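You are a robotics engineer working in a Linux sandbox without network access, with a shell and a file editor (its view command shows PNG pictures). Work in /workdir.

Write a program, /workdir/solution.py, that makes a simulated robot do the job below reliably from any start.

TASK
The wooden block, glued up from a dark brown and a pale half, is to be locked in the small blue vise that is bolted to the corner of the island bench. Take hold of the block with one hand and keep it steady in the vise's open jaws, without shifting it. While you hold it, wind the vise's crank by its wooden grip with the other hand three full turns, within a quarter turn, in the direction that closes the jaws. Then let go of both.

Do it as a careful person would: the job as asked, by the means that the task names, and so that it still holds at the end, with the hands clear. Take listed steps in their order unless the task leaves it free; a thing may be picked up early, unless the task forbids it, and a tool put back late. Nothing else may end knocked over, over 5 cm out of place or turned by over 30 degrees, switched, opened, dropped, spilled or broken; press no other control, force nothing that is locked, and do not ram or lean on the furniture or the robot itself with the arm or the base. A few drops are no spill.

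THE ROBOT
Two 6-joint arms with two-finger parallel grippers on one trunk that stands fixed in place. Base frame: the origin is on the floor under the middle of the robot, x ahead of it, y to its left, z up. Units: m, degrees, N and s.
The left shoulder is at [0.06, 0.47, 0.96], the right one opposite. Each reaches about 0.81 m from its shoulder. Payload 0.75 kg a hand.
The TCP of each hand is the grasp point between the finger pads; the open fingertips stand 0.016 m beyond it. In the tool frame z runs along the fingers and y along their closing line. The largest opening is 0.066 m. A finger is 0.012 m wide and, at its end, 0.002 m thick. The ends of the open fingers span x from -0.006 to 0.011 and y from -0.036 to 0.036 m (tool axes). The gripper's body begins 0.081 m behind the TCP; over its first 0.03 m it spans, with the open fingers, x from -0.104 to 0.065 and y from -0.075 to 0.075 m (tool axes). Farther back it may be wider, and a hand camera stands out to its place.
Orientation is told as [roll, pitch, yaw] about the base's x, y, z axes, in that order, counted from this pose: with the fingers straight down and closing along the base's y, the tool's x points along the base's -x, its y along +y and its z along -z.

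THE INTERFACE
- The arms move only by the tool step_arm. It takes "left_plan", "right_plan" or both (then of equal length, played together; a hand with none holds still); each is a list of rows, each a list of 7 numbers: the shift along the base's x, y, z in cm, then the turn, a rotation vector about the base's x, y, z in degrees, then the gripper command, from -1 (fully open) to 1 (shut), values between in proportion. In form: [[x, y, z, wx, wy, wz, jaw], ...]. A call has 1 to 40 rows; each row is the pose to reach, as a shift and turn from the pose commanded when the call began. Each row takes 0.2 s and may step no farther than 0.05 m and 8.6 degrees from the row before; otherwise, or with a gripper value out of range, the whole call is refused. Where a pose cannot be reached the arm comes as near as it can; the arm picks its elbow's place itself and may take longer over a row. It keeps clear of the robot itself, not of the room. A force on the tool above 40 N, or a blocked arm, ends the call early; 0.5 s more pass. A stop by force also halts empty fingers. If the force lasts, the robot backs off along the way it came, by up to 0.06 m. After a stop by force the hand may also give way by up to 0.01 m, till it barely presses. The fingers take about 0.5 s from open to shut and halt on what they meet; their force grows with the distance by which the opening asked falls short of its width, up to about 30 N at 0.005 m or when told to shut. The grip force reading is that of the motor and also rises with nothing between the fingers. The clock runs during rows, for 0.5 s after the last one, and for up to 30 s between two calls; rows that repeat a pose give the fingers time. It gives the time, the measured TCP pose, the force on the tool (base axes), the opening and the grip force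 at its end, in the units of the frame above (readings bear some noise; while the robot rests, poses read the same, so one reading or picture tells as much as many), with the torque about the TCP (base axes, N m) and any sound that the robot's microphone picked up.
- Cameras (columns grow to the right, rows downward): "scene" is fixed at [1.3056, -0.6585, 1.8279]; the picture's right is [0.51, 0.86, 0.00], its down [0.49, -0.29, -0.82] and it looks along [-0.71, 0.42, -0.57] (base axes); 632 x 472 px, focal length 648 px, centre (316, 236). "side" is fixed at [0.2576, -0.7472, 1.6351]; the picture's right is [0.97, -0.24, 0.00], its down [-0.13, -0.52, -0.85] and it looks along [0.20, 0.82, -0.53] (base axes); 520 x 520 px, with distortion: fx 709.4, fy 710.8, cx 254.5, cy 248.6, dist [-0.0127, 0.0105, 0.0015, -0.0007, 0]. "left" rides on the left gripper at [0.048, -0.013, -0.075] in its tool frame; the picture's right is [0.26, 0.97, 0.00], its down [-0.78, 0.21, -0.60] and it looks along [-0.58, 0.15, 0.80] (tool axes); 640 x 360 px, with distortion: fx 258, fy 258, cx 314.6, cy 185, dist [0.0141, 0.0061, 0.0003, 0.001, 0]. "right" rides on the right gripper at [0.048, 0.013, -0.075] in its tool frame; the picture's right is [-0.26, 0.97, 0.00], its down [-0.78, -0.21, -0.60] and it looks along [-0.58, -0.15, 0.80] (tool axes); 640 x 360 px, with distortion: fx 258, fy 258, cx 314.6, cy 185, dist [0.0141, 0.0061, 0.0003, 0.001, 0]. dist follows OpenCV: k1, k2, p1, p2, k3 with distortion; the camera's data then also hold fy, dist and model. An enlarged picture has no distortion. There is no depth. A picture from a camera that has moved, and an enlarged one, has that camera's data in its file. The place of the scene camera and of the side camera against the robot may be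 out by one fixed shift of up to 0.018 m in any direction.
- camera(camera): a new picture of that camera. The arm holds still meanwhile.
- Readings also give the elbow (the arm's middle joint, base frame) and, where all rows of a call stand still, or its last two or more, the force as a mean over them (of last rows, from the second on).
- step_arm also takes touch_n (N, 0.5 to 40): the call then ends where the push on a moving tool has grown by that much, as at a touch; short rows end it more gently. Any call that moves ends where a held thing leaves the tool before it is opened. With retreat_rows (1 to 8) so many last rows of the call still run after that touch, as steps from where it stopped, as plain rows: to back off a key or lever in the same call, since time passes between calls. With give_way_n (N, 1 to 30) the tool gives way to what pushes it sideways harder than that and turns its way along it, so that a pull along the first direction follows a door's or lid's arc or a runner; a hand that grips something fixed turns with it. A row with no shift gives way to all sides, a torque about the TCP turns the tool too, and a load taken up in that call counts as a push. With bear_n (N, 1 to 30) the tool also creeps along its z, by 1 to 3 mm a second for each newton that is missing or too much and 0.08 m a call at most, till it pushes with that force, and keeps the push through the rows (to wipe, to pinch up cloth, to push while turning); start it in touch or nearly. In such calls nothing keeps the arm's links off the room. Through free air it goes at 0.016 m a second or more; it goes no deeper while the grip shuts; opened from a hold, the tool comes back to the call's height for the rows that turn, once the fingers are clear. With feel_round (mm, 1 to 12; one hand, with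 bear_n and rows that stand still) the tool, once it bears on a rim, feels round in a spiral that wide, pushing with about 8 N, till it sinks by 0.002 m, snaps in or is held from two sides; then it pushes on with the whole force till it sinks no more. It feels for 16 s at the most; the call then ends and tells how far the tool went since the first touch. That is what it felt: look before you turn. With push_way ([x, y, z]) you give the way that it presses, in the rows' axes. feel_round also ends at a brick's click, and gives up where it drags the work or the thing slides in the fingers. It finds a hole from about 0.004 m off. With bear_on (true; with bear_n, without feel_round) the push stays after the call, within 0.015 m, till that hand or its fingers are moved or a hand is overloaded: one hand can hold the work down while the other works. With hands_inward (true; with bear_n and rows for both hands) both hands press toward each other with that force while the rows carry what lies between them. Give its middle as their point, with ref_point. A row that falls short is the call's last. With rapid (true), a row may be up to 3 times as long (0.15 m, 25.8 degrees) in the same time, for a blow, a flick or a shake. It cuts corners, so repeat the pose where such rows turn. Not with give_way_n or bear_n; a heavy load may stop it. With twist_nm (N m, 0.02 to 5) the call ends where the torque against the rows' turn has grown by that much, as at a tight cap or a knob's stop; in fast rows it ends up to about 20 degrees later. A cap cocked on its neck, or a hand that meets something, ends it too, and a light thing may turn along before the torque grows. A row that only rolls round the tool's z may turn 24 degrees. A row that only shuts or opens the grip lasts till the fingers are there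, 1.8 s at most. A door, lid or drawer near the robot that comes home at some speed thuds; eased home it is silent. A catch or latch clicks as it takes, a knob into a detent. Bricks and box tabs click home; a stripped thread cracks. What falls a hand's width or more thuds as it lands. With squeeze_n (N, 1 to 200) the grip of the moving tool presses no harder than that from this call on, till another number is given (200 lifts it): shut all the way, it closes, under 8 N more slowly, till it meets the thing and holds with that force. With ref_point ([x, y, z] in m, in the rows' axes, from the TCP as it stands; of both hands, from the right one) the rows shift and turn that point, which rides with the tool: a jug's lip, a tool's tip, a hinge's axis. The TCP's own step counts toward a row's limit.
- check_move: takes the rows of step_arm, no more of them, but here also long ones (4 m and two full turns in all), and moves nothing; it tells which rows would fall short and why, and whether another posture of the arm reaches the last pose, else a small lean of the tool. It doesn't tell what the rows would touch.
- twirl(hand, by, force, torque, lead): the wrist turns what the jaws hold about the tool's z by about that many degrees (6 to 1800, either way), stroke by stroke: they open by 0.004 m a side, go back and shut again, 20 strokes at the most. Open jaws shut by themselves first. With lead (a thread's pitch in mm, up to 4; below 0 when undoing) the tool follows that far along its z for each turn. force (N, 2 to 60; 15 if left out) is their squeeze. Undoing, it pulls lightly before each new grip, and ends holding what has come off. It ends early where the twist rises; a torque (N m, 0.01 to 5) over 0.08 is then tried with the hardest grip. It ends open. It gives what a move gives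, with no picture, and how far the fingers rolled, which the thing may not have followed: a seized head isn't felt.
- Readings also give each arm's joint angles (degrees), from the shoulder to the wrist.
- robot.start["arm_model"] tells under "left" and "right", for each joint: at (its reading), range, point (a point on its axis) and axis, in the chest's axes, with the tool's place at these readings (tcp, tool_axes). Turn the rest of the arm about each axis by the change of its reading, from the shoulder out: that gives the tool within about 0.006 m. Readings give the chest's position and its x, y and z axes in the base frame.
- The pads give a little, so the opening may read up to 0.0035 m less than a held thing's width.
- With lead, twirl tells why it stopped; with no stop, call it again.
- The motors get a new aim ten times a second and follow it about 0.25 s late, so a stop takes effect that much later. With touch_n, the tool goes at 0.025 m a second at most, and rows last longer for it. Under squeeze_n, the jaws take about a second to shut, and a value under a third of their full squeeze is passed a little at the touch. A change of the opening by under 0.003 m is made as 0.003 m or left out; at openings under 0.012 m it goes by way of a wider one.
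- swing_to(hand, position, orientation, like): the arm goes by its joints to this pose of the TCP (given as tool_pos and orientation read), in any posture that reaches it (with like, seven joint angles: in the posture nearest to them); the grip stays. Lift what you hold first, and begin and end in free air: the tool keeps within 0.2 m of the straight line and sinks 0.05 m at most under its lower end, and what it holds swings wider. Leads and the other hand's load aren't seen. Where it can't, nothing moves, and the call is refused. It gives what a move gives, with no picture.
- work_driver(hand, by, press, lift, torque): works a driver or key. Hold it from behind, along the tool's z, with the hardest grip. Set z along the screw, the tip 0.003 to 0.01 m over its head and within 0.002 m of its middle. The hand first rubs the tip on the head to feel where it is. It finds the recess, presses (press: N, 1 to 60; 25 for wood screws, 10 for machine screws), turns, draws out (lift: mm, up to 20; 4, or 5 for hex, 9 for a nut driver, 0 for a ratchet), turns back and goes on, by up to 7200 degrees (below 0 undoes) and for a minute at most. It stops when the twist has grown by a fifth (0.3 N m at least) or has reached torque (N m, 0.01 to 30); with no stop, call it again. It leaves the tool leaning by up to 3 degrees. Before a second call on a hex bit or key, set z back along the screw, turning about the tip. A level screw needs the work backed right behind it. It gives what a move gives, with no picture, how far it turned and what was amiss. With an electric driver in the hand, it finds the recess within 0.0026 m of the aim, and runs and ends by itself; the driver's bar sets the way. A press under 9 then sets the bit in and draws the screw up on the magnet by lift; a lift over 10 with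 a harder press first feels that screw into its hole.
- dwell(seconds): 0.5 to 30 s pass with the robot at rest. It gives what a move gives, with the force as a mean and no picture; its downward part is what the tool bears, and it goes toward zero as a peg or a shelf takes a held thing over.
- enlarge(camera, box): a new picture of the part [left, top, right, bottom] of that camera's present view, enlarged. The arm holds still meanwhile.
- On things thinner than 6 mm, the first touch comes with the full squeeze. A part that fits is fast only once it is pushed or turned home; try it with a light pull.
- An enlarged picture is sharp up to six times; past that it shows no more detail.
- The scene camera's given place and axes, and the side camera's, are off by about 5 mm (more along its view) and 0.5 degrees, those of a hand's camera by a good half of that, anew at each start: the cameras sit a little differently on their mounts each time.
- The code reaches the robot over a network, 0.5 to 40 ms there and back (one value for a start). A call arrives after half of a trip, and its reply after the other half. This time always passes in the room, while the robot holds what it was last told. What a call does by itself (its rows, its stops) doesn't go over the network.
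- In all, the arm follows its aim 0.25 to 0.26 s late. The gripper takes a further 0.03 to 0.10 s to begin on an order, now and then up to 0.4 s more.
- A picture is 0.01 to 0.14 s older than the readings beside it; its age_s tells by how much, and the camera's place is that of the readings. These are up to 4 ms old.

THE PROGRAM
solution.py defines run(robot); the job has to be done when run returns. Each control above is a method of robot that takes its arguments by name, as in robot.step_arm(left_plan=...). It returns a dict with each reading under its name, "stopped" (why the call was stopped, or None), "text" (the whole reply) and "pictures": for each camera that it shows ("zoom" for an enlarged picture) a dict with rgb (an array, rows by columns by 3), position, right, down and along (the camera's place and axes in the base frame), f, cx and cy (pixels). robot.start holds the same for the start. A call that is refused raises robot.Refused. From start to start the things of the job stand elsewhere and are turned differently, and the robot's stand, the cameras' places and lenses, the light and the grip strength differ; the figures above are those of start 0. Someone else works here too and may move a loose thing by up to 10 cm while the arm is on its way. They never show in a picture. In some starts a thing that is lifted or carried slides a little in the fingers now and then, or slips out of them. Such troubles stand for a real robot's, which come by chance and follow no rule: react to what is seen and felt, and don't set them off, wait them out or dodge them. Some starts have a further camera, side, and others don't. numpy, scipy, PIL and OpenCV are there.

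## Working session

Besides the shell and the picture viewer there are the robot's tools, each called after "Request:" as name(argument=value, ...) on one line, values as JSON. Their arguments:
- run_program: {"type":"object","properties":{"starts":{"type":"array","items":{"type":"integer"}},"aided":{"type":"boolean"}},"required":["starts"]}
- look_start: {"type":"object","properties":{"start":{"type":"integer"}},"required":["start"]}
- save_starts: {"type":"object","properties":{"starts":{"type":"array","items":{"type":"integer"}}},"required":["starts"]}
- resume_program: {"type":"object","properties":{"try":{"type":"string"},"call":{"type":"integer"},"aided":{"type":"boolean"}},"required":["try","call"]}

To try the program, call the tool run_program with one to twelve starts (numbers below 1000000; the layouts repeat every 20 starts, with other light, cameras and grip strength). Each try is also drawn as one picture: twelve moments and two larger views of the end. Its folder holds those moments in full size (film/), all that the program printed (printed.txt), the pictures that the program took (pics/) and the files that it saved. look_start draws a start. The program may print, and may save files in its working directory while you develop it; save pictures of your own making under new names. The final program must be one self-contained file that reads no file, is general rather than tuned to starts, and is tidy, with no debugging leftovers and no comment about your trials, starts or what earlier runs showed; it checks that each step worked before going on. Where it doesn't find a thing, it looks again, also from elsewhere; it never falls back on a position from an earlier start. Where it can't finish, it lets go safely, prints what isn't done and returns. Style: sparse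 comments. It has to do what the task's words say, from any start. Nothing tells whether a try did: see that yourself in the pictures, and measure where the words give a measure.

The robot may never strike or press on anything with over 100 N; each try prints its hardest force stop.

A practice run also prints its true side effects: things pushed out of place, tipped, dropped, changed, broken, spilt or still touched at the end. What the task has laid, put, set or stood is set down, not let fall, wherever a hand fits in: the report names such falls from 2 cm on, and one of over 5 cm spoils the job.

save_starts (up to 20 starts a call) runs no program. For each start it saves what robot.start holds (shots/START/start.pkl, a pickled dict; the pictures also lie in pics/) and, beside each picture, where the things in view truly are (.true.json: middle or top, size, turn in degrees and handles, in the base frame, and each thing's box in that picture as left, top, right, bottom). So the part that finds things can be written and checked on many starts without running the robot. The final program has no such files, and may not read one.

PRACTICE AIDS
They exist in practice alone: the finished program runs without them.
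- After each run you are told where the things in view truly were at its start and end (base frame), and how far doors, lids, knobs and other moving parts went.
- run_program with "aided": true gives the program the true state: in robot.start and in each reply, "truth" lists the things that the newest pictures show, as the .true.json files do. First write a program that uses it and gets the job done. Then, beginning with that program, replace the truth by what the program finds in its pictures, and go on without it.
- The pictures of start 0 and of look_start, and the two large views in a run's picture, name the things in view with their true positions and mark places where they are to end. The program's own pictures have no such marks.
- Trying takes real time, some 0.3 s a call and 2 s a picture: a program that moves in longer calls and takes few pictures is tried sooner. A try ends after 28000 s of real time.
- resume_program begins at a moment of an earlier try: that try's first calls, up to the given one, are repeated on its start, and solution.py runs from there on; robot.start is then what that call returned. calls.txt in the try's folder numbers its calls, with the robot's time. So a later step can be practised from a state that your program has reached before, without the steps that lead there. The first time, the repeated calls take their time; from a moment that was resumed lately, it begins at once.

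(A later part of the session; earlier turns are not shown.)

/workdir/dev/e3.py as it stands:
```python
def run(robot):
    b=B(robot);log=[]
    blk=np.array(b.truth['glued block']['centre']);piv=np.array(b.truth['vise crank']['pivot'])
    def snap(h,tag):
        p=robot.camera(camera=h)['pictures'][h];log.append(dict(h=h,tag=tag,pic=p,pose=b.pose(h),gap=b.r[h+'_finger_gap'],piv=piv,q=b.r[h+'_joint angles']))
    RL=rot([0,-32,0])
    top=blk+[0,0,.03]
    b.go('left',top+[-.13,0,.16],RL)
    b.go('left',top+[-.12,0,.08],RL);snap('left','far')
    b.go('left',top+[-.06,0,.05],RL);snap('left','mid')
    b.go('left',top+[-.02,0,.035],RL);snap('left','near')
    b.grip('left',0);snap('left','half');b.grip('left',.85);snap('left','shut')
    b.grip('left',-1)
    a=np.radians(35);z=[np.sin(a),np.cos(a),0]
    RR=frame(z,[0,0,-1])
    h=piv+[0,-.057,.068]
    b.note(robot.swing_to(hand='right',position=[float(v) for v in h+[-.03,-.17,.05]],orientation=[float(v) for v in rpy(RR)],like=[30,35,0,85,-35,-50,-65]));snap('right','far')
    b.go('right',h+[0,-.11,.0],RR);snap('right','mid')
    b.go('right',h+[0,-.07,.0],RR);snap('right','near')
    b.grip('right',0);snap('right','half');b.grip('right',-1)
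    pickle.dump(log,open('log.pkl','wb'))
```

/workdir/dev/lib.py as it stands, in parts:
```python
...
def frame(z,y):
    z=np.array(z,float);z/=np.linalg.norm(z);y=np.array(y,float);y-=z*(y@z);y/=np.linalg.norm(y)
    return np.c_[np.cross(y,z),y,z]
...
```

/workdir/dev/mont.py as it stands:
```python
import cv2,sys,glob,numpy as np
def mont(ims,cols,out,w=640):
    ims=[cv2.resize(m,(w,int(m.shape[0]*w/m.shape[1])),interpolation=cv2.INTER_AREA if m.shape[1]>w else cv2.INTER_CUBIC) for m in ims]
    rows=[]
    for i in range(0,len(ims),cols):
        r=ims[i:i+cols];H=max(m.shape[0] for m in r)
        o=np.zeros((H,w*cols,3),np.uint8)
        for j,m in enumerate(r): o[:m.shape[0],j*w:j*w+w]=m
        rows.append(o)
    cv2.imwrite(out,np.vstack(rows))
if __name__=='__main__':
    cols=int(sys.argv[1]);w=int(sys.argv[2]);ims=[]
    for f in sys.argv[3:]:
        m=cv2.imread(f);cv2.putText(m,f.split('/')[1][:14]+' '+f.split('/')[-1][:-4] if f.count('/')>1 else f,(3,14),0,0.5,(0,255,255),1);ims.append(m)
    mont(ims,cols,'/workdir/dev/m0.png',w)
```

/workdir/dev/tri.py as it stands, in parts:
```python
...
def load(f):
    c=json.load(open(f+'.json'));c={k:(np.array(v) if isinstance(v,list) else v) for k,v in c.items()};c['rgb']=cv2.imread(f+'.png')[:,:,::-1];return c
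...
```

```bash
cd /workdir; cat > dev/a_vision.py <<'E'
"""Hold the glued block in the vise with one hand and wind the crank three turns with the other."""
import cv2
import numpy as np
from scipy.ndimage import map_coordinates
from scipy.spatial import ConvexHull
from scipy.spatial.transform import Rotation

# Vise frame: origin on the screw, y along it from the crank to the fixed jaw, z up.
CRANK_RADIUS = 0.068
GRIP_Y = -0.055
PITCH = 0.008
BLOCK_MIDDLE = np.array([0, 0.141, 0.045])
JAW_TOP = 0.065
VISE_MIDDLE = np.array([0, 0.14, 0.02])

BLUE, PALE, DARK, GLUE, STEEL, GRIP, FINGER = range(1, 8)


def unit(v):
    return v / np.linalg.norm(v, axis=-1, keepdims=True)


def spin(degrees):
    return Rotation.from_rotvec(degrees, degrees=True).as_matrix()


def turn_of(R):
    return Rotation.from_matrix(R).as_rotvec(degrees=True)


def pose(R=None, p=(0, 0, 0)):
    T = np.eye(4)
    T[:3, 3] = p
    if R is not None:
        T[:3, :3] = R
    return T


def about(point, degrees, shift=(0, 0, 0)):
    R = spin(degrees)
    return pose(R, point - R @ point + shift)


def moved(T, points):
    return points @ T[:3, :3].T + T[:3, 3]


inverse = np.linalg.inv


class Solid:
    """The convex hull of some corners (mm), grown by a rounding radius."""

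    def __init__(self, group, stuff, corners, rounding=0.0, sharp=False):
        self.group, self.stuff, self.sharp = group, stuff, sharp
        self.rounding = rounding / 1000
        corners = np.array(corners, float) / 1000
        hull = ConvexHull(corners)
        planes = hull.equations
        self.planes = planes[np.unique(planes.round(6), axis=0, return_index=True)[1]]
        pairs = [(i, j) for i, others in enumerate(hull.neighbors) for j in others
                 if j > i and planes[i, :3] @ planes[j, :3] < 0.9999]
        self.ends = np.array([corners[np.intersect1d(*hull.simplices[list(pair)])] for pair in pairs])
        self.sides = planes[np.array(pairs)]

    def depth(self, place, rays):
        """Where rays from the camera enter the solid; place is its frame in the camera's."""
        eye = inverse(place)[:3, 3]
        height = self.planes[:, :3] @ eye + self.planes[:, 3] - 0.8 * self.rounding
        slope = rays @ place[:3, :3] @ self.planes[:, :3].T
        slope[np.abs(slope) < 1e-9] = 1e-9
        reach = -height / slope
        enter = np.where(slope < 0, reach, -np.inf).max(1)
        leave = np.where(slope > 0, reach, np.inf).min(1)
        return np.where((enter < leave) & (enter > 0), enter, np.inf)

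    def edges(self, place, spacing):
        """Rows of point, direction, outward normal and crease flag for the edges the camera faces."""
        eye = inverse(place)[:3, 3]
        facing = (self.sides[:, :, :3] @ eye + self.sides[:, :, 3] > self.rounding).sum(1)
        rows = [np.zeros((0, 10))]
        for i in np.flatnonzero((facing == 1) | ((facing == 2) & self.sharp)):
            a, b = self.ends[i]
            across = np.cross(b - a, a - eye)
            count = round(np.linalg.norm(across) / np.sum(((a + b) / 2 - eye) ** 2) / spacing + 0.3)
            if count:
                normal = unit(across) * (np.sign(across @ self.sides[i, :, :3].sum(0)) or 1)
                points = a + (np.arange(count)[:, None] + 0.5) / count * (b - a) + self.rounding * normal
                rows.append(np.c_[points, np.tile([*unit(b - a), *normal, facing[i] == 2], (count, 1))])
        return np.vstack(rows)


def prism(half, profile):
    return [(x, y, z) for x in (-half, half) for y, z in profile]


def box(half, y0, y1, z0, z1):
    return prism(half, [(y, z) for y in (y0, y1) for z in (z0, z1)])


def rod(radius, y0, y1, z=0):
    return [(radius * np.sin(a), y, z + radius * np.cos(a)) for y in (y0, y1) for a in np.arange(24) * np.pi / 12]


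def finger(side, length, rounding=0.0):
    tip = np.array([(-1.5, -0.1, 14.6), (8.35, -0.1, 14.6), (8.35, 1.9, 14.6), (-1.5, 1.9, 14.6)])
    run = np.array([(-13.6, 3.7, -38.6), (3.0, 3.7, -38.6), (7.7, 17.1, -38.6), (-13.6, 17.1, -38.6)]) / 38.6
    return Solid(side, FINGER, np.vstack([tip, tip + run * length]) * [1, side, 1], rounding)


VISE = [
    Solid("body", BLUE, box(60, 95.5, 230, -35, -31), 4.8),
    Solid("body", BLUE, box(25, 80, 225, -22, 10), 4.8),
    Solid("body", BLUE, prism(40.3, [(169.5, 17), (213, 17), (187.4, 60.5), (169.5, 60.5)]), 4.8),
    Solid("body", PALE, box(45, 161, 165.3, 21, 64.8), sharp=True),
    Solid("body", BLUE, box(17, 30.2, 65, -17.7, 23.5), 4.8),
    Solid("jaw", BLUE, prism(40.3, [(45.2, 21.7), (92.5, 21.7), (92.5, 60.5), (72, 60.5), (45.2, 29)]), 4.8),
    Solid("jaw", PALE, box(45, 96.7, 101, 21, 64.8), sharp=True),
    Solid("crank", STEEL, rod(12, -25, 26)),
    Solid("crank", STEEL, box(5, -25, -17, 0, 74)),
    Solid("crank", GRIP, rod(7.5, -82.5, -27.5, 68), 2.55),
    Solid("block", PALE, box(40, 123, 141, 15, 75), sharp=True),
    Solid("block", DARK, box(40, 141, 159, 15, 75), sharp=True),
    Solid("block", GLUE, box(38, 139.5, 142.5, 74, 76.2), 0.5),
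]
FINGER_ENDS = [finger(side, 42) for side in (-1, 1)]
FINGER_COVERS = [finger(side, 72, 1.5) for side in (-1, 1)]

# What can move on the vise: crank (degrees), jaw (mm), block shift (mm) and block turn (degrees).
CRANK, JAW, SHIFT, TURN = 0, 1, slice(2, 5), slice(5, 8)


def block_place(parts):
    return about(BLOCK_MIDDLE, parts[TURN], parts[SHIFT] / 1000)


def vise_places(T, parts):
    return {"body": T, "crank": T @ pose(spin([0, parts[CRANK], 0])),
            "jaw": T @ pose(p=[0, parts[JAW] / 1000, 0]), "block": T @ block_place(parts)}


def finger_places(T, gap):
    return {side: T @ pose(p=[0, side * gap / 2, 0]) for side in (-1, 1)}


class View:
    """A picture without distortion, with its camera."""

    def __init__(self, picture):
        rgb = picture["rgb"]
        self.focal = np.array([picture["f"], picture.get("fy", picture["f"])])
        self.centre = np.array([picture["cx"], picture["cy"]]) - 0.5
        if np.any(picture.get("dist", 0)):
            K = np.array([[self.focal[0], 0, self.centre[0]], [0, self.focal[1], self.centre[1]], [0, 0, 1]])
            rgb = cv2.undistort(rgb, K, np.array(picture["dist"], float))
        axes = np.c_[picture["right"], picture["down"], picture["along"]]
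        self.place = pose(Rotation.from_matrix(axes).as_matrix(), picture["position"])
        self.size = np.array(rgb.shape[1::-1])
        self.rgb = cv2.GaussianBlur(rgb.astype(np.float32), (0, 0), 0.7)
        red, _, blue = np.moveaxis(self.rgb, 2, 0)
        self.blueness = (blue - red) / (blue + red + 30)
        self.tones = np.moveaxis((self.rgb / 255) ** 0.7, 2, 0)
        self.slope_maps = {}

    def pixels(self, points):
        return points[..., :2] / points[..., 2:] * self.focal + self.centre

    def rays(self, pixels):
        return np.c_[(pixels - self.centre) / self.focal, np.ones(len(pixels))]

    def inside(self, pixels, margin=0):
        return ((pixels >= margin) & (pixels <= self.size - 1 - margin)).all(-1)

    def slopes(self, blur):
        """Directions of the blueness and brightness gradients, as complex numbers that fade where flat."""
        if blur not in self.slope_maps:
            maps = []
            for image, floor in ((self.blueness, 0.05), (self.tones.mean(0), 0.03)):
                gy, gx = np.gradient(cv2.GaussianBlur(image, (0, 0), blur) * blur)
                maps.append((gx + 1j * gy) / (np.hypot(gx, gy) + floor))
            self.slope_maps[blur] = np.array(maps, np.complex64)
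        return self.slope_maps[blur]


class Outline:
    """Points on the visible edges of solids that stand at given places in the camera's frame."""

    def __init__(self, view, solids, places, spacing=4.0, covers=(), margin=4):
        self.view = view
        rows = [s.edges(places[s.group], spacing / view.focal[0]) for s in solids]
        owner = np.concatenate([np.full(len(r), i) for i, r in enumerate(rows)])
        seen = [np.c_[moved(places[s.group], r[:, :3]), r[:, 3:6] @ places[s.group][:3, :3].T,
                      r[:, 6:9] @ places[s.group][:3, :3].T] for s, r in zip(solids, rows)]
        rows, (points, along, outward) = np.vstack(rows), np.split(np.vstack(seen), 3, axis=1)
        pixels = view.pixels(points)
        along = unit(view.pixels(points + 1e-4 * along) - pixels)
        normals = np.c_[along[:, 1], -along[:, 0]]
        normals *= np.sign(((view.pixels(points + 1e-4 * outward) - pixels) * normals).sum(1))[:, None]

        everything = [*solids, *covers]
        stuffs = np.array([s.stuff for s in everything])
        rays = view.rays(np.vstack([pixels, pixels - 2 * normals, pixels + 2 * normals]))
        depths = np.array([s.depth(places[s.group], rays) for s in everything]).reshape(len(everything), 3, -1)
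        _, within, beyond = np.where(np.isfinite(depths.min(0)), stuffs[depths.argmin(0)], 0)
        depths[owner, 0, np.arange(len(owner))] = np.inf
        stuff = stuffs[owner]
        keep = ((points[:, 2] > 0.01) & view.inside(pixels, margin) & (depths[:, 0].min(0) > points[:, 2] - 0.0005)
                & (within == stuff) & (beyond != FINGER) & ((beyond != stuff) | (rows[:, 9] > 0)))
        keep &= (stuff != FINGER) | (rows[:, 2] > -0.024)
        self.points, self.pixels, self.normals, self.stuff = rows[keep, :3], pixels[keep], normals[keep], stuff[keep]
        self.blue_side = (beyond[keep] == BLUE) * 1.0 - (self.stuff == BLUE)
        self.members = {group: np.array([s.group == group for s in solids])[owner[keep]] for group in places}

    def project(self, places):
        pixels = self.pixels.copy()
        for group, members in self.members.items():
            pixels[members] = self.view.pixels(moved(places[group], self.points[members]))
        return pixels

    def agreement(self, pixels, blur):
        """How well the picture's gradients run across the edges, were their points at these pixels."""
        column, row = np.moveaxis(np.clip(np.rint(pixels), 0, self.view.size - 1).astype(int), -1, 0)
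        slope = self.view.slopes(blur)[(self.blue_side == 0) * 1, row, column]
        across = slope.real * self.normals[:, 0] + slope.imag * self.normals[:, 1]
        score = np.where(self.blue_side == 0, np.abs(across) - 0.5 * np.abs(slope), across * self.blue_side)
        return score * self.view.inside(pixels)

    def offsets(self, reach):
        """Distances along the normals to the nearest strong edges, and which points have one."""
        steps = np.arange(-reach - 1, reach + 1.01, 0.5)
        where = np.moveaxis(self.pixels[:, None] + self.normals[:, None] * steps[:, None], -1, 0)[::-1]
        profiles = np.array([map_coordinates(image, where, order=1, mode="nearest")
                             for image in (self.view.blueness, *self.view.tones)])
        rises, steps = profiles[..., 2:] - profiles[..., :-2], steps[1:-1]
        side = self.blue_side[:, None]
        strength = np.where(side != 0, rises[0] * side, np.linalg.norm(rises[1:], axis=0))
        best = np.clip((strength * np.exp(-0.5 * (steps / reach) ** 2)).argmax(1), 1, len(steps) - 2)
        before, peak, after = (strength[np.arange(len(best)), best + k] for k in (-1, 0, 1))
        found = (peak >= before) & (peak >= after) & (peak > 0.025)
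        return steps[best] + 0.25 * (before - after) / np.minimum(before - 2 * peak + after, -1e-9), found


def fit(view, solids, place, spread, x=None, reaches=(7, 5, 3, 2, 2), covers=()):
    """Finds the x, expected within spread of zero, at which the solids at place(x) lie on the picture's edges.

    Returns x, the last outline and which of its points lie on an edge."""
    spread = np.array(spread, float)
    x = np.zeros(len(spread)) if x is None else x.copy()
    free = np.flatnonzero(spread)
    stiffness = 4 / spread[free] ** 2
    for reach in reaches:
        outline = Outline(view, solids, place(x), covers=covers)
        offsets, found = outline.offsets(reach)
        J = np.stack([((outline.project(place(x + 0.01 * d)) - outline.pixels) * outline.normals).sum(1) / 0.01
                      for d in np.eye(len(x))[free]], 1)
        step = np.zeros(len(free))
        for softness in (0.8, 0.6, 0.4, 0.3, 0.25, 0.25, 0.25):
            weights = found / (1 + ((offsets - J @ step) / (reach * softness)) ** 2)
            step = np.linalg.solve(J.T @ (J * weights[:, None]) + np.diag(stiffness),
                                   J.T @ (weights * offsets) - stiffness * x[free])
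        x[free] += step
    return x, outline, found & (np.abs(offsets - J @ step) < 1)


def grid(*axes):
    return np.stack(np.meshgrid(*axes, indexing="ij"), -1).reshape(-1, len(axes))


def share(hits):
    return hits.sum() / max(len(hits), 1)


def blue_spots(view, count=4):
    score = cv2.GaussianBlur(np.clip(view.rgb[..., 2] - view.rgb[..., 0] - 20, 0, 80), (0, 0), 8)
    for _ in range(count):
        _, top, _, spot = cv2.minMaxLoc(score)
        if top < 2:
            return
        yield np.array(spot, float)
        cv2.circle(score, spot, 45, 0, -1)


def fit_whole(view, vise, parts, reaches):
    """Refines the vise's pose in the base frame, keeping it nearly upright."""
    def at(x):
        return vise @ about(VISE_MIDDLE, x[3:], x[:3] / 1000)

    x, _, hits = fit(view, VISE, lambda x: vise_places(inverse(view.place) @ at(x), parts),
                     [50, 50, 50, 1, 1, 10], reaches=reaches)
    return at(x), share(hits) if len(hits) > 60 else 0


def find_vise(view):
    """Searches a whole picture over place, distance and turn; returns the best pose and its quality."""
    eye, candidates = view.place[:3, 3], []
    for spot in blue_spots(view):
        ray = view.place[:3, :3] @ view.rays(spot[None])[0]
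        depths = [d for d in 0.15 * 1.08 ** np.arange(36) if 0.65 < (eye + d * ray)[2] < 1.15
                  and 0.25 < np.hypot(*(eye + d * ray)[:2]) < 1.0]
        if not depths:
            continue
        middle = depths[len(depths) // 2]
        blur = max(1.5, round(0.006 * view.focal[0] / middle))
        shifts = grid(*[np.arange(-9, 10) * 1.5 * blur] * 2)
        for yaw in range(0, 360, 12):
            R = spin([0, 0, yaw])
            vise = pose(R, eye + middle * ray - R @ VISE_MIDDLE)
            outline = Outline(view, VISE[:7], vise_places(inverse(view.place) @ vise, np.zeros(8)), 3 * blur,
                              VISE[7:], -200)
            scores = np.array([outline.agreement(spot + (outline.pixels - spot) * middle / d + shifts[:, None],
                                                 blur).mean(1) for d in depths])
            i, j = np.unravel_index(scores.argmax(), scores.shape)
            point = moved(view.place, view.rays((spot + shifts[j])[None])[0] * depths[i])
            candidates.append((scores.max(), blur, pose(R, point - R @ VISE_MIDDLE)))
    candidates.sort(key=lambda c: -c[0])
    fits = [fit_whole(view, vise, np.zeros(8), (2 * blur, 1.5 * blur, blur, 2, 2)) for _, blur, vise in candidates[:5]]
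    return max(fits, key=lambda f: f[1], default=(None, 0))
E
cat > dev/t_scene.py <<'E'
import sys,json,pickle,time;sys.path.insert(0,'dev')
from a_vision import *
np.set_printoptions(precision=1,suppress=True,linewidth=170)
for s in range(20):
    d=pickle.load(open(f'shots/{s}/start.pkl','rb'))
    piv=[t for t in json.load(open(f'shots/{s}/pics/000_scene.true.json'))['things'] if t['name']=='vise crank'][0]['pivot']
    out=''
    for c in('scene','side'):
        t=time.time();T,q=find_vise(View(d['pictures'][c]))
        out+=f' | {c} q {q:.2f} {(moved(T,VISE_MIDDLE)-VISE_MIDDLE-piv)*1000} {turn_of(T[:3,:3])} {time.time()-t:.1f}s' if T is not None else ' none'
    print(s,out)
E
python3 dev/t_scene.py
```

```text
0  | scene q 0.79 [ 9.  16.  -8.2] [ 0.3  0.1 -0.1] 1.0s | side q 0.68 [ 13.5  20.9 -16.4] [ 0.1 -0.3  0.1] 1.0s
1  | scene q 0.76 [ -0.1  10.4 -12.1] [-0.3  0.1  0.2] 1.4s | side q 0.78 [ 5.5 10.9 -6. ] [-0.2  0.1  0.1] 1.3s
2  | scene q 0.82 [-5.1 12.4 -2.6] [-0.6 -0.2 -0.1] 1.6s | side q 0.70 [-2.2  3.6 -6.7] [-0.2  0.   0.1] 1.5s
3  | scene q 0.74 [-0.2  3.9 -2.3] [ 0.1 -0.1  0.2] 1.5s | side q 0.67 [-5.2  1.6 -2.1] [-0.1  0.2  0.2] 1.3s
4  | scene q 0.75 [  2.6  -9.9 -14.7] [-0.3  0.3  0.2] 1.5s | side q 0.66 [ 4.5 -3.  -7.7] [-0.   0.2  0.3] 1.3s
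5  | scene q 0.76 [-15.4 -21.4  -3.1] [-0.6 -0.   0.1] 1.6s | side q 0.72 [-8.2 -8.  -6.7] [-0.1 -0.1  0.2] 1.5s
6  | scene q 0.77 [  2.6 -12.9 -22.6] [-0.1  0.  -0.4] 1.2s | side q 0.69 [  9.3   2.7 -22.1] [ 0.2 -0.1  0.4] 0.8s
7  | scene q 0.77 [-4.8 -1.3 -8.4] [0.5 0.  0.2] 1.2s | side q 0.68 [  5.5 -13.  -13.3] [ 0.1 -0.1 -0.6] 1.2s
8  | scene q 0.81 [-10.8  -1.9  -5.3] [-0.1  0.1  0.1] 1.5s | side q 0.75 [-11.4  -5.3 -13.3] [-0.1 -0.   0.1] 1.4s
9  | scene q 0.76 [ -5.6 -11.8 -16.1] [-0.3 -0.  -0.6] 1.4s | side q 0.73 [  3.4 -12.1  -5.7] [0.1 0.2 0.1] 1.2s
10  | scene q 0.76 [ 8.  -7.1 -8. ] [ 0.1 -0.2  0. ] 1.6s | side q 0.68 [ 13.1  -4.3 -27.9] [ 0.3 -0.3 -0.6] 1.2s
11  | scene q 0.66 [-14.3  -4.5 -21.2] [-0.3  0.  -0.6] 1.4s | side q 0.67 [-10.2  -6.2 -18.5] [-0.3  0.1  0.2] 1.0s
12  | scene q 0.73 [ -0.6 -13.6 -23.9] [-0.1 -0.2 -0.1] 1.5s | side q 0.71 [ -5.8  -9.5 -10.3] [0.1 0.4 0.1] 1.4s
13  | scene q 0.72 [-13.2   8.4 -11.7] [ 0.1 -0.2  0.2] 1.1s | side q 0.67 [-5.7  8.  -2.3] [ 0.2  0.1 -0. ] 1.6s
14  | scene q 0.70 [-9.3 -9.8 -8.3] [-0.   0.1 -0.2] 1.4s | side q 0.69 [ 3.9  1.1 -9.9] [ 0.3 -0.4  0. ] 0.9s
15  | scene q 0.68 [ -0.9  -4.7 -11.2] [-0.5 -0.3  0. ] 1.3s | side q 0.72 [  2.9   8.1 -20.6] [-0.3 -0.1  0.3] 1.1s
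16  | scene q 0.75 [ -5.8   1.9 -19.2] [ 0.2 -0.1 -0.3] 1.0s | side q 0.71 [-22.2   0.2  -5.2] [-0.1  0.1  0.5] 1.2s
17  | scene q 0.66 [-12.9   9.6 -14.1] [-0.1  0.3  0.3] 1.1s | side q 0.74 [ 2.7 11.6 -9.3] [-0.3  0.1 -0.4] 1.7s
18  | scene q 0.78 [ -2.2  -9.2 -22.9] [-0.1 -0.2 -0.3] 1.0s | side q 0.69 [ -8.8 -11.  -13.7] [-0.2  0.1  0.2] 1.1s
19  | scene q 0.66 [ 2.4 -9.9 -7.4] [-0.2 -0.1 -0. ] 1.8s | side q 0.73 [  2.9 -14.2 -11. ] [-0.1 -0.1 -0.2] 1.5s
```

```bash
cd /workdir; cat >> dev/a_vision.py <<'E'


def fit_mount(view, mount, gap):
    """Corrects the tool's frame in the hand camera's by the fingers' outline."""
    def at(x):
        return pose(spin(x[3:]), x[:3] / 1000) @ mount

    outline = Outline(view, FINGER_ENDS, finger_places(mount, gap))
    shifts = grid(*[np.arange(-7.0, 8)] * 3)
    pixels = np.array([outline.project(finger_places(pose(p=s / 1000) @ mount, gap)) for s in shifts])
    start = np.r_[shifts[outline.agreement(pixels, 2).mean(1).argmax()], 0, 0, 0]
    x, _, hits = fit(view, FINGER_ENDS, lambda x: finger_places(at(x), gap), [3, 3, 3, 0.2, 0.2, 0.2], start, (4, 3, 2))
    return at(x), share(hits)


def match_vise(view, seen, parts, count=4):
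    """The likeliest poses of the vise in the camera's frame that lie roughly near the expected one."""
    outline = Outline(view, VISE, vise_places(seen, parts), 7, margin=-20)
    if len(outline.pixels) < 20:
        return []
    middle = outline.pixels.mean(0)
    shifts = grid(*[np.arange(-75, 76, 5)] * 2)
    anchor = view.rays(middle[None])[0] * np.median(moved(seen, outline.points)[:, 2])
    found = []
    for roll, scale in grid([-8, -4, 0, 4, 8], [0.82, 0.91, 1, 1.1, 1.21]):
        pixels = middle + (outline.pixels - middle) @ spin([0, 0, roll])[:2, :2].T * scale
        scores = outline.agreement(pixels + shifts[:, None], 3).mean(1)
        aim = view.rays((middle + shifts[scores.argmax()])[None])[0] * anchor[2]
        swing = np.degrees(np.cross(unit(anchor), unit(aim))) / 2
        found.append((scores.max(), about(anchor, swing + [0, 0, roll], aim / scale - anchor) @ seen))
    return [T for _, T in sorted(found, key=lambda f: -f[0])[:count]]


def track_vise(view, seen, parts, play, covers, fingers, search):
    """Fits the vise in a hand camera's picture; play is how far each moving part may be from its expected place."""
    pivot = moved(seen, np.array([0, 0.06, 0.05]))

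    def at(x):
        return about(pivot, x[3:6], x[:3] / 1000) @ seen

    def run_fit(start, reaches):
        step = start @ inverse(seen)
        x = np.r_[(moved(step, pivot) - pivot) * 1000, turn_of(step[:3, :3]), np.zeros(8)]
        return fit(view, VISE, lambda x: {**vise_places(at(x), parts + x[6:]), **fingers},
                   [20, 20, 20, 4, 4, 4, *play], x, reaches, covers)

    fits = [run_fit(seen, (9, 7, 5, 3, 2, 2))]
    if search or share(fits[0][2]) < 0.6:
        fits += [run_fit(start, (6, 5, 4, 3, 2, 2)) for start in match_vise(view, seen, parts)]
    x, outline, hits = max(fits, key=lambda f: share(f[2]) * len(f[2]) ** 0.3)
    return at(x), parts + x[6:], outline, hits
E
cat > dev/t_hand.py <<'E'
import sys,json,pickle,time,glob;sys.path.insert(0,'dev')
from a_vision import *
from mont import mont
np.set_printoptions(precision=1,suppress=True,linewidth=170)
def draw(view,o,hits,k=2):
    im=cv2.resize(view.rgb.astype(np.uint8)[:,:,::-1],None,fx=k,fy=k,interpolation=cv2.INTER_CUBIC)
    for u,h in zip(o.pixels,hits): cv2.circle(im,tuple(np.round(((u+.5)*k-.5)*16).astype(int)),18,(0,255,0) if h else (0,0,255),-1,cv2.LINE_AA,4)
    return im
if __name__=='__main__':
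  rng=np.random.default_rng(0);ims=[]
  for f in sorted(glob.glob('runs/005_*/log.pkl')):
    print(f)
    for l in pickle.load(open(f,'rb')):
        if l['tag']=='shut':continue
        t=time.time();v=View(l['pic']);P=pose(l['pose'][1],l['pose'][0]);m0=inverse(v.place)@P
        m,qm=fit_mount(v,m0,l['gap'])
        V=pose(p=l['piv']);Vn=pose(p=l['piv']+rng.normal(0,.01,3)*(l['tag']=='far'))
        T,parts,o,h=track_vise(v,m@inverse(P)@Vn,np.zeros(8),np.zeros(8),FINGER_COVERS,finger_places(m,l['gap']),True)
        Pt=V@inverse(T)@m
        print(l['h'],l['tag'],f'mount {qm:.2f}',m[:3,3]*1000,f'q {share(h):.2f} {len(h)} err',(Pt[:3,3]-P[:3,3])*1000,turn_of(Pt[:3,:3]@P[:3,:3].T),f'{time.time()-t:.1f}s')
        if l['tag'] in('far','near') and ('start4' in f or 'start17' in f): ims.append(draw(v,o,h)[:460,200:1000])
  mont(ims,2,'dev/m0.png',800)
E
python3 dev/t_hand.py
```

```text
runs/005_start0/log.pkl
left far mount 0.78 [ 1.2 -5.5 89.3] q 0.63 437 err [-2.3 -5.5  2.6] [-0.6 -1.2 -0.2] 0.8s
left mid mount 0.81 [ 1.2 -5.5 89.3] q 0.67 413 err [-1.9 -5.5  1.4] [-0.5 -1.6 -0.1] 0.8s
left near mount 0.76 [ 1.2 -5.5 89.4] q 0.64 357 err [-1.9 -5.1  1.6] [-0.5 -1.7 -0.1] 0.8s
left half mount 0.86 [ 1.2 -5.3 88.7] q 0.63 336 err [-2.6 -5.2  2.1] [-0.5 -1.8 -0.1] 0.8s
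right far mount 0.75 [-1.  -6.7 90.1] q 0.68 78 err [-3.3 -3.5  1.4] [-1.1 -1.3  0.3] 0.5s
right mid mount 0.69 [-1.1 -6.7 90.3] q 0.64 136 err [-3.4 -4.8  0.2] [-1.  -1.4  0.3] 0.5s
right near mount 0.71 [-1.1 -6.7 90.3] q 0.66 125 err [-3.8 -1.4  1. ] [-1.1 -1.2  0.1] 0.5s
right half mount 0.48 [-0.6 -6.  87.3] q 0.73 77 err [-4.7 -5.  -0.2] [-0.9 -1.4  0.1] 0.6s
runs/005_start17/log.pkl
left far mount 0.88 [ 1.  -6.3 86.8] q 0.71 394 err [ 1.8 -5.6  4.5] [ 1.4 -1.9 -0.8] 0.8s
left mid mount 0.88 [ 1.  -6.3 86.8] q 0.76 351 err [ 1.2 -5.9  3. ] [ 1.7 -2.1 -0.9] 0.8s
left near mount 0.88 [ 1.  -6.3 86.8] q 0.66 333 err [ 0.7 -5.7  2.5] [ 1.7 -2.1 -0.9] 0.8s
left half mount 0.90 [ 1.  -6.2 86.5] q 0.68 309 err [ 0.6 -5.8  2.7] [ 1.7 -2.1 -0.9] 0.8s
right far mount 0.79 [ 2.9 -5.4 88.6] q 0.63 84 err [ 24.4 -18.3  -0.8] [ 0.8 -0.1 -4.2] 0.5s
right mid mount 0.71 [ 2.9 -5.4 88.6] q 0.54 151 err [ 25.3 -28.8  -1.5] [ 0.4 -0.1 -4.3] 0.5s
right near mount 0.70 [ 2.9 -5.4 88.5] q 0.57 141 err [ 25.6 -27.1  -1.7] [ 0.4  0.4 -4.2] 0.5s
right half mount 0.78 [ 2.9 -5.3 88.1] q 0.66 73 err [ 24.6 -25.7  -1.2] [ 0.3  0.1 -4.3] 0.5s
runs/005_start4/log.pkl
left far mount 0.84 [ 0.3 -7.2 87.2] q 0.67 427 err [-0.3 -3.7  0.6] [ 0.  -0.9 -0.1] 0.8s
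left mid mount 0.86 [ 0.3 -7.2 87.1] q 0.71 392 err [-0.7 -2.5 -0.2] [ 0.2 -1.1 -0. ] 0.8s
left near mount 0.84 [ 0.3 -7.3 87.2] q 0.68 327 err [-0.5 -2.8 -0.6] [ 0.2 -1.1 -0. ] 0.8s
left half mount 0.82 [ 0.2 -7.1 86.6] q 0.65 301 err [-1.  -3.1 -0.2] [ 0.2 -1.3 -0.1] 0.8s
right far mount 0.70 [ 3.4 -6.7 90.5] q 0.61 117 err [-20.    2.5   7.2] [ 1.7 -0.4  2.4] 0.5s
right mid mount 0.70 [ 3.5 -6.8 90.8] q 0.67 114 err [-18.3   0.9   5. ] [ 2.3 -0.4  2.2] 0.5s
right near mount 0.78 [ 3.4 -6.7 90.7] q 0.60 123 err [-16.8   1.1   6.8] [ 2.1 -0.6  2.4] 0.5s
right half mount 0.67 [ 3.5 -6.5 89.8] q 0.67 102 err [-16.9   1.    6. ] [ 1.9 -0.7  2.4] 0.5s
runs/005_start8/log.pkl
left far mount 0.84 [ 1.2 -6.1 90. ] q 0.64 403 err [ 1.2 -1.6  0.4] [ 0.6 -0.4 -0. ] 0.8s
left mid mount 0.83 [ 1.2 -6.1 90. ] q 0.71 349 err [ 0.7 -1.5 -0.4] [ 0.7 -0.7  0. ] 0.8s
left near mount 0.78 [ 1.2 -6.1 90. ] q 0.65 322 err [ 0.5 -1.3 -0.6] [ 0.6 -0.7 -0. ] 0.8s
left half mount 0.86 [ 1.1 -5.9 89.5] q 0.60 335 err [-0.  -1.5 -0.2] [ 0.6 -0.9 -0.1] 0.8s
right far mount 0.72 [-0.6 -3.8 92.6] q 0.67 75 err [  8.1 -14.2   4.3] [ 1.6 -1.1 -2.2] 0.5s
right mid mount 0.69 [-0.6 -3.7 92.5] q 0.64 90 err [  7.4 -15.9   4.9] [ 1.2 -1.  -2.7] 0.5s
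right near mount 0.71 [-0.6 -3.8 92.6] q 0.63 104 err [  8.3 -16.4   4.2] [ 1.2 -0.4 -2.6] 0.5s
right half mount 0.82 [-0.6 -3.7 92.2] q 0.76 59 err [  8.1 -15.9   4.3] [ 1.2 -0.1 -2.6] 0.5s
```

View /workdir/dev/m0.png

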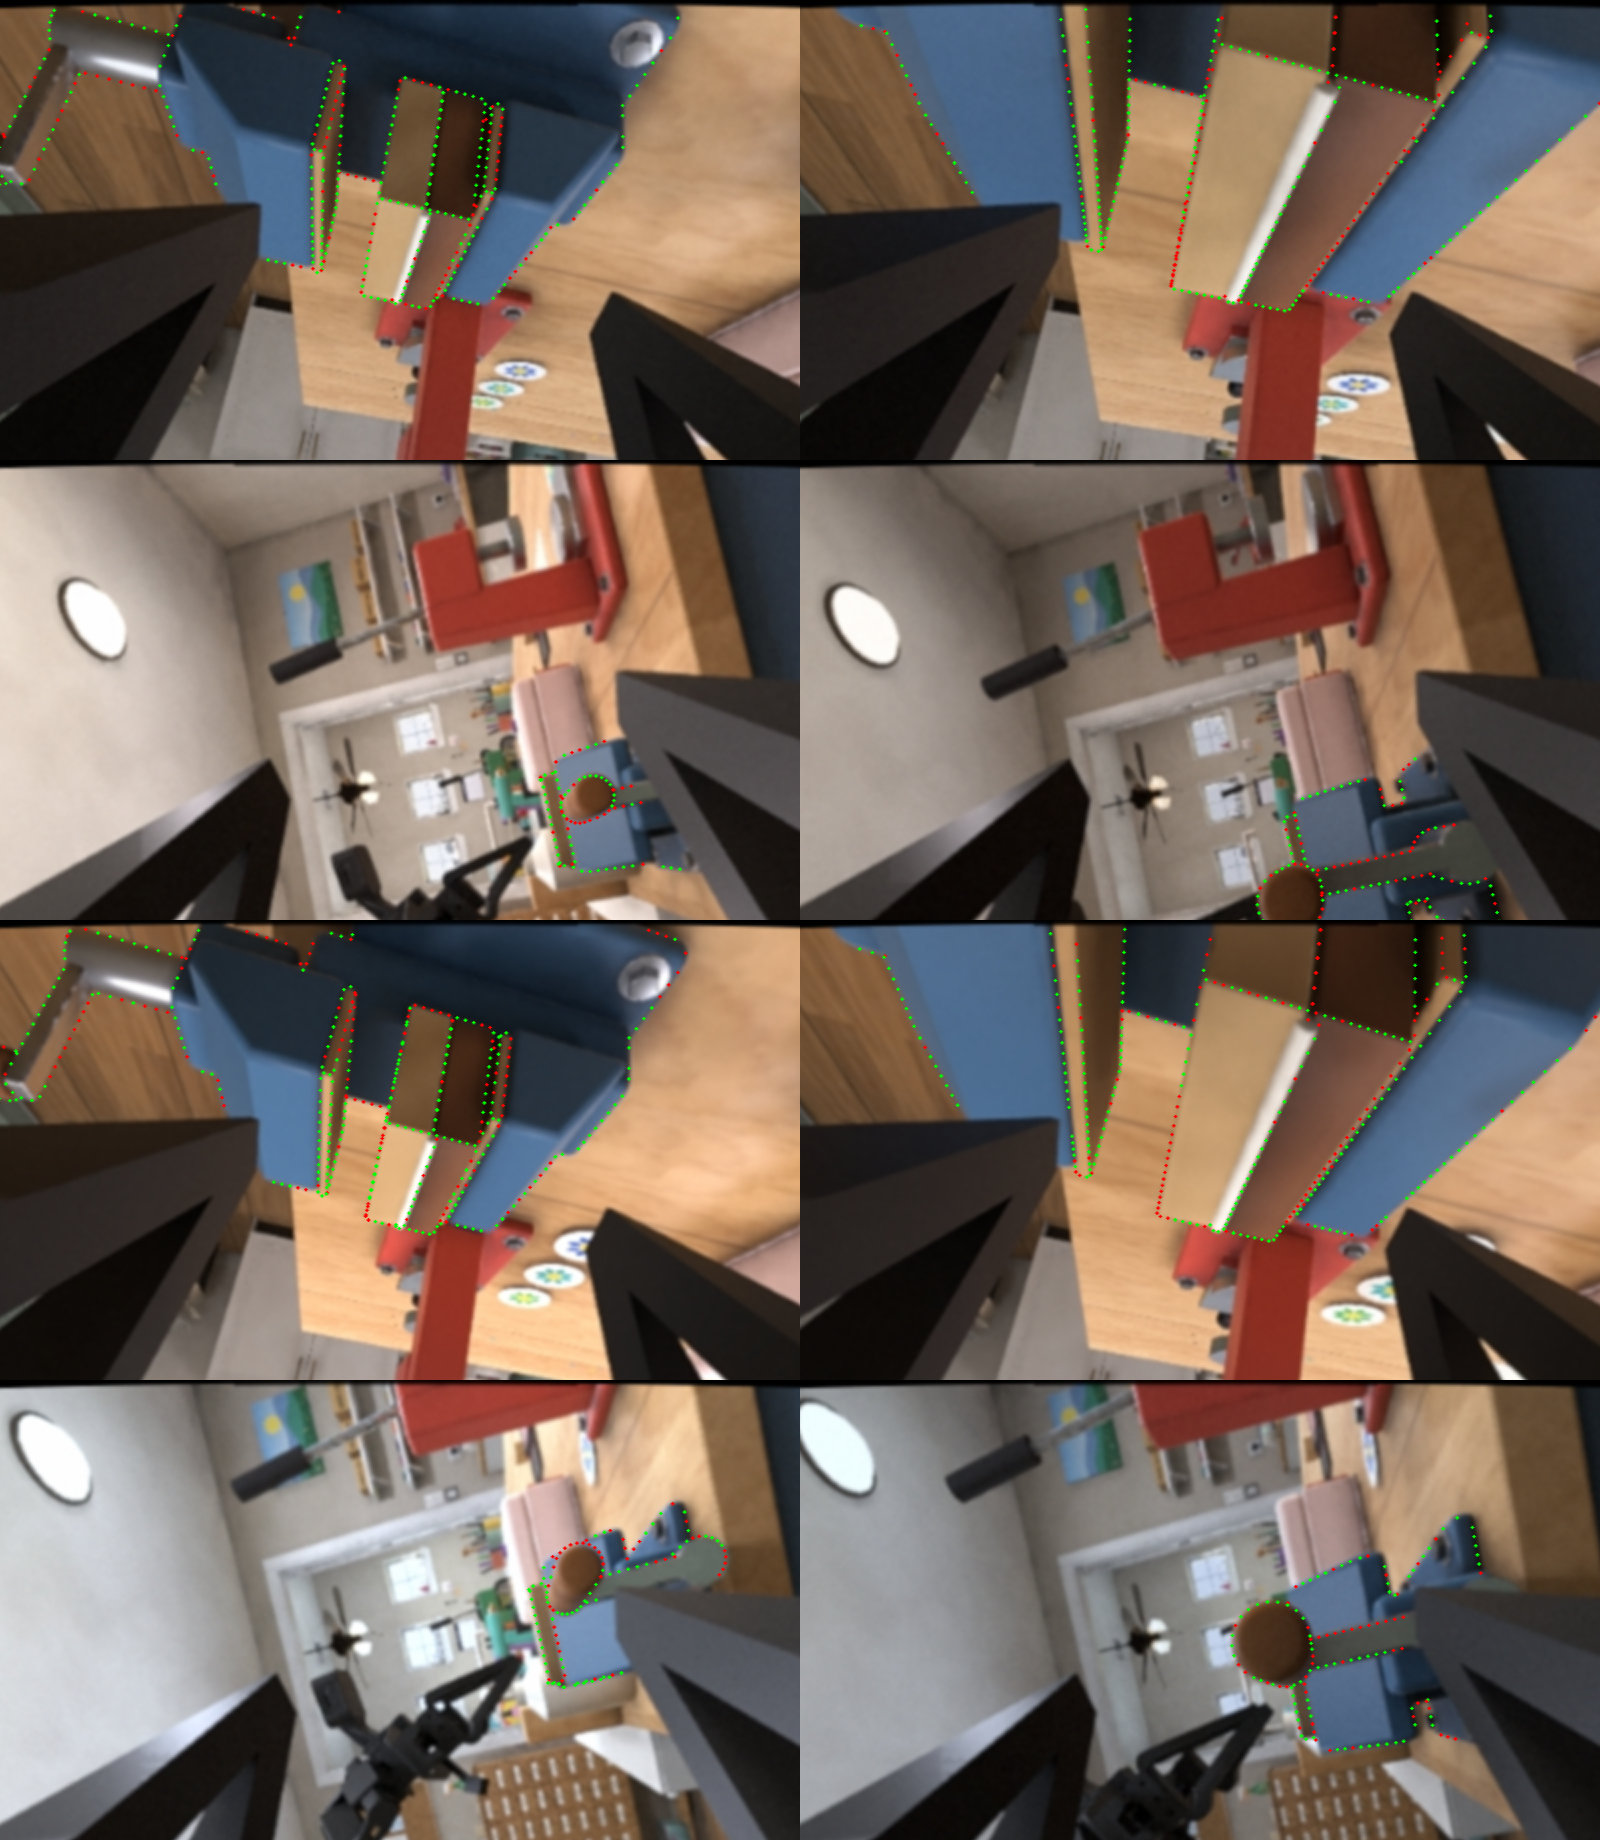

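```bash
cd /workdir; python3 - <<'E'
s=open('dev/a_vision.py').read()
s=s.replace("""        self.tones = np.moveaxis((self.rgb / 255) ** 0.7, 2, 0)
""","""        self.tones = np.moveaxis(self.rgb / 255, 2, 0)
""")
s=s.replace("(self.tones.mean(0), 0.03)","(self.tones.mean(0) ** 0.7, 0.03)")
s=s.replace("""        profiles = np.array([map_coordinates(image, where, order=1, mode="nearest")
                             for image in (self.view.blueness, *self.view.tones)])
""","""        profiles = np.array([map_coordinates(tone, where, order=1, mode="nearest") for tone in self.view.tones])
""")
s=s.replace("np.where(side != 0, rises[0] * side, np.linalg.norm(rises[1:], axis=0))","np.where(side != 0, (rises[2] - rises[0]) * side, np.linalg.norm(rises, axis=0))")
s=s.replace("(peak > 0.025)","(peak > 0.016)")
s=s.replace("""            rgb = cv2.undistort(rgb, K, np.array(picture["dist"], float))
""","""            maps = cv2.initUndistortRectifyMap(K, np.array(picture["dist"], float), None, K, rgb.shape[1::-1], cv2.CV_32F)
            rgb = cv2.remap(rgb, *maps, cv2.INTER_CUBIC, borderMode=cv2.BORDER_REPLICATE)
""")
open('dev/a_vision.py','w').write(s)
E
python3 dev/t_hand.py | head -19
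cat > dev/b_hand.py <<'E'


class Trouble(Exception):
    pass


DOWNWARD = np.diag([-1.0, 1, -1])
OPENING = 0.066


def frame(z, y):
    z = unit(np.array(z, float))
    y = unit(np.array(y, float) - z * (z @ y))
    return np.c_[np.cross(y, z), y, z]


class Hand:
    """One arm with its camera. Poses are true ones: the readings plus the error that the camera last showed."""

    def __init__(self, job, name):
        self.job, self.name = job, name
        self.jaw = -1.0
        self.shift_error, self.turn_error = np.zeros(3), np.eye(3)
        self.mount, self.mount_quality = None, 0

    def reading(self, what):
        return self.job.readings[f"{self.name}_{what}"]

    def read_pose(self):
        R = Rotation.from_euler("xyz", self.reading("orientation"), degrees=True).as_matrix()
        return pose(R @ DOWNWARD, self.reading("tool_pos"))

    def true_pose(self):
        read = self.read_pose()
        return pose(self.turn_error @ read[:3, :3], read[:3, 3] + self.shift_error)

    def miss(self, goal):
        now = self.true_pose()
        return goal[:3, 3] - now[:3, 3], turn_of(goal[:3, :3] @ now[:3, :3].T)

    def play(self, steps, **options):
        """Runs rows of shift (m) and turn (degrees); returns why the call stopped, if it did."""
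        rows = [[*map(float, np.multiply(shift, 100)), *map(float, turn), self.jaw] for shift, turn in steps]
        return self.job.call("step_arm", **{f"{self.name}_plan": rows}, **options)["stopped"]

    def move_by(self, shift, turn=(0, 0, 0), stride=0.02, **options):
        count = int(np.ceil(max(np.linalg.norm(shift) / stride, np.linalg.norm(turn) / 5, 1)))
        count = min(count, 38)
        steps = [(np.multiply(shift, k / count), np.multiply(turn, k / count)) for k in range(1, count + 1)]
        return self.play(steps + steps[-1:] * 2, **options)

    def move_to(self, goal, **options):
        return self.move_by(*self.miss(goal), **options)

    def set_opening(self, opening, rows=4, **options):
        self.jaw = float(np.clip(1 - 2 * opening / OPENING, -1, 1))
        return self.play([(np.zeros(3), np.zeros(3))] * rows, **options)

    def look(self, play=(0,) * 8, search=False):
        """Finds the vise in the hand camera and from it the hand's true pose; returns the outline and its hits."""
        job = self.job
        view = View(job.call("camera", camera=self.name)["pictures"][self.name])
        gap = self.reading("finger_gap")
        if gap > 0.06 and self.mount_quality < 0.75:
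            mount, quality = fit_mount(view, inverse(view.place) @ self.read_pose(), gap)
            if quality > self.mount_quality:
                self.mount, self.mount_quality = mount, quality
        expected = self.mount @ inverse(self.true_pose()) @ job.vise
        seen, parts, outline, hits = track_vise(view, expected, job.parts, play, FINGER_COVERS,
                                                finger_places(self.mount, gap), search)
        true, read = job.vise @ inverse(seen) @ self.mount, self.read_pose()
        self.shift_error, self.turn_error = true[:3, 3] - read[:3, 3], true[:3, :3] @ read[:3, :3].T
        job.parts = parts
        return outline, hits


class Job:
    def __init__(self, robot):
        self.robot = robot
        self.readings = dict(robot.start)
        self.vise, self.parts = None, np.zeros(8)

    def call(self, control, **arguments):
        reply = getattr(self.robot, control)(**arguments)
        self.readings.update(reply)
        return reply
E
cat > dev/e4.py <<'E'

np.set_printoptions(precision=1,suppress=True,linewidth=170)
def tr(job):
    t={x['name']:x for x in job.readings.get('truth') or []}
    o=''
    if 'glued block' in t: b=t['glued block'];o+=f" blk {b['centre']} {b['yaw']} {b['tilt']}"
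    if 'vise crank' in t: o+=f" crank {t['vise crank']['now']} {t['vise crank']['handles']}"
    if 'vise jaw' in t: o+=f" jaw {t['vise jaw']['now']}"
    return o
def run(robot):
    job=Job(robot)
    piv=[t for t in robot.start['truth'] if t['name']=='vise crank'][0]['pivot']
    V=job.vise=pose(p=piv)
    L,R=Hand(job,'left'),Hand(job,'right')
    def show(h,tag,goal=None,res=None):
        s=f"{tag} t{job.readings['time_s']} F {h.reading('force')} gap {h.reading('finger_gap')} {h.reading('grasp_force')}"
        if goal is not None: a,b=h.miss(goal);s+=f" miss {a*1000} {b}"
        if res is not None: s+=f" q {share(res[1]):.2f} err {h.shift_error*1000} {turn_of(h.turn_error)}"
        print(s,job.readings['stopped'] or '')
    RL=spin([0,-32,0])@DOWNWARD
    G=V@pose(RL,[-.004,.141,.0835])
    at=lambda d:pose(p=d)@G
    L.move_to(at([-.13,0,.15]))
    for d in ([-.12,0,.07],[-.05,0,.04],[-.01,0,.022],[0,0,.012],[0,0,.012],[0,0,.005],[0,0,.002],[0,0,0],[0,0,0],[0,0,0]):
        L.move_to(at(d));show(L,f'L {d}',at(d),L.look(search=d[2]>.06))
    L.set_opening(.044);show(L,'44',G,L.look());print(tr(job))
    L.set_opening(0,8,squeeze_n=15);show(L,'shut',G,L.look());print(tr(job))
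    L.look([0,0,2,2,1,2,2,2]);print(job.parts);job.parts=np.zeros(8)
    a=np.radians(35);RR=frame([np.sin(a),np.cos(a),0],[0,0,-1])
    H=V@pose(RR,np.array([0,GRIP_Y,CRANK_RADIUS])-RR@[.003,0,0])
    at=lambda d:pose(p=d)@H
    T=at([-.08,-.17,.02])
    job.call('swing_to',hand='right',position=[float(v) for v in T[:3,3]],orientation=[float(v) for v in Rotation.from_matrix(RR@DOWNWARD).as_euler('xyz',degrees=True)],like=[30,35,0,85,-35,-50,-65])
    show(R,'R far',T,R.look(search=True))
    for d in ([-.03,-.11,-.01],[0,-.06,0],[0,-.06,0],[0,0,0],[0,0,0]):
        R.move_to(at(d));show(R,f'R {d}',at(d),R.look())
    R.set_opening(0,8,squeeze_n=20);show(R,'shut',H,R.look());print(tr(job))
    P=lambda a:CRANK_RADIUS*np.array([np.sin(np.radians(a)),0,np.cos(np.radians(a))])
    p0=R.read_pose()[:3,3]
    for a0 in range(0,360,45):
        R.play([(P(a0+k*7.5)-P(a0),np.zeros(3)) for k in range(1,7)])
        d=R.read_pose()[:3,3]-p0+P(0)
        show(R,f'crank {a0+45} read {np.degrees(np.arctan2(d[0],d[2])):.1f} r {np.hypot(d[0],d[2])*1000:.1f} y {d[1]*1000:.1f}')
        job.call('camera',camera='right');print('   ',tr(job))
        if job.readings['stopped']: break
E
cat dev/a_vision.py dev/b_hand.py dev/e4.py > solution.py
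```

```text
runs/005_start0/log.pkl
left far mount 0.84 [ 1.2 -5.6 89.4] q 0.71 438 err [-2.3 -5.4  1.8] [-0.7 -1.4 -0.2] 0.7s
left mid mount 0.89 [ 1.2 -5.6 89.5] q 0.67 413 err [-2.  -5.3  1.4] [-0.6 -1.5 -0.1] 0.7s
left near mount 0.87 [ 1.2 -5.5 89.5] q 0.61 360 err [-1.8 -4.9  1.4] [-0.6 -1.7 -0.3] 0.7s
left half mount 0.90 [ 1.2 -5.4 89. ] q 0.60 341 err [-2.2 -4.9  1.7] [-0.7 -1.8 -0.3] 0.7s
right far mount 0.76 [-1.  -6.8 90.3] q 0.76 78 err [-3.8 -0.4  1.3] [-1.1 -1.5  0.2] 0.5s
right mid mount 0.76 [-1.1 -6.8 90.6] q 0.60 134 err [-3.2  1.   1.3] [-1.1 -1.7  0.3] 0.5s
right near mount 0.77 [-1.1 -6.8 90.5] q 0.61 124 err [-3.6  0.8  1.2] [-1.  -1.6  0.2] 0.5s
right half mount 0.72 [-0.9 -6.6 89.8] q 0.77 75 err [-3.7  0.1  0.9] [-0.9 -1.4  0.3] 0.5s
runs/005_start17/log.pkl
left far mount 0.82 [ 1.  -6.4 87. ] q 0.73 395 err [ 1.5 -5.6  3.9] [ 1.4 -2.2 -0.8] 0.7s
left mid mount 0.86 [ 1.  -6.4 87. ] q 0.73 353 err [ 1.3 -5.5  3. ] [ 1.5 -2.1 -1. ] 0.7s
left near mount 0.83 [ 1.  -6.4 87. ] q 0.60 338 err [ 1.  -5.4  2.2] [ 1.5 -2.1 -1.1] 0.8s
left half mount 0.93 [ 1.  -6.4 86.8] q 0.60 316 err [ 0.8 -5.3  2.3] [ 1.5 -2.1 -1.2] 0.7s
right far mount 0.83 [ 2.9 -5.5 88.7] q 0.79 85 err [ 22.3 -20.8  -0. ] [ 0.7 -0.3 -4.5] 0.5s
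right mid mount 0.85 [ 2.9 -5.5 88.7] q 0.56 149 err [ 23.3 -22.6  -0.1] [ 0.2  0.1 -4.7] 0.5s
right near mount 0.78 [ 3.  -5.5 88.7] q 0.62 138 err [ 24.6 -24.3  -0.7] [ 0.2  0.3 -4.4] 0.5s
right half mount 0.84 [ 3.  -5.4 88.5] q 0.63 75 err [ 25.2 -22.   -1.1] [ 0.4  0.3 -4.2] 0.5s
runs/005_start4/log.pkl
```

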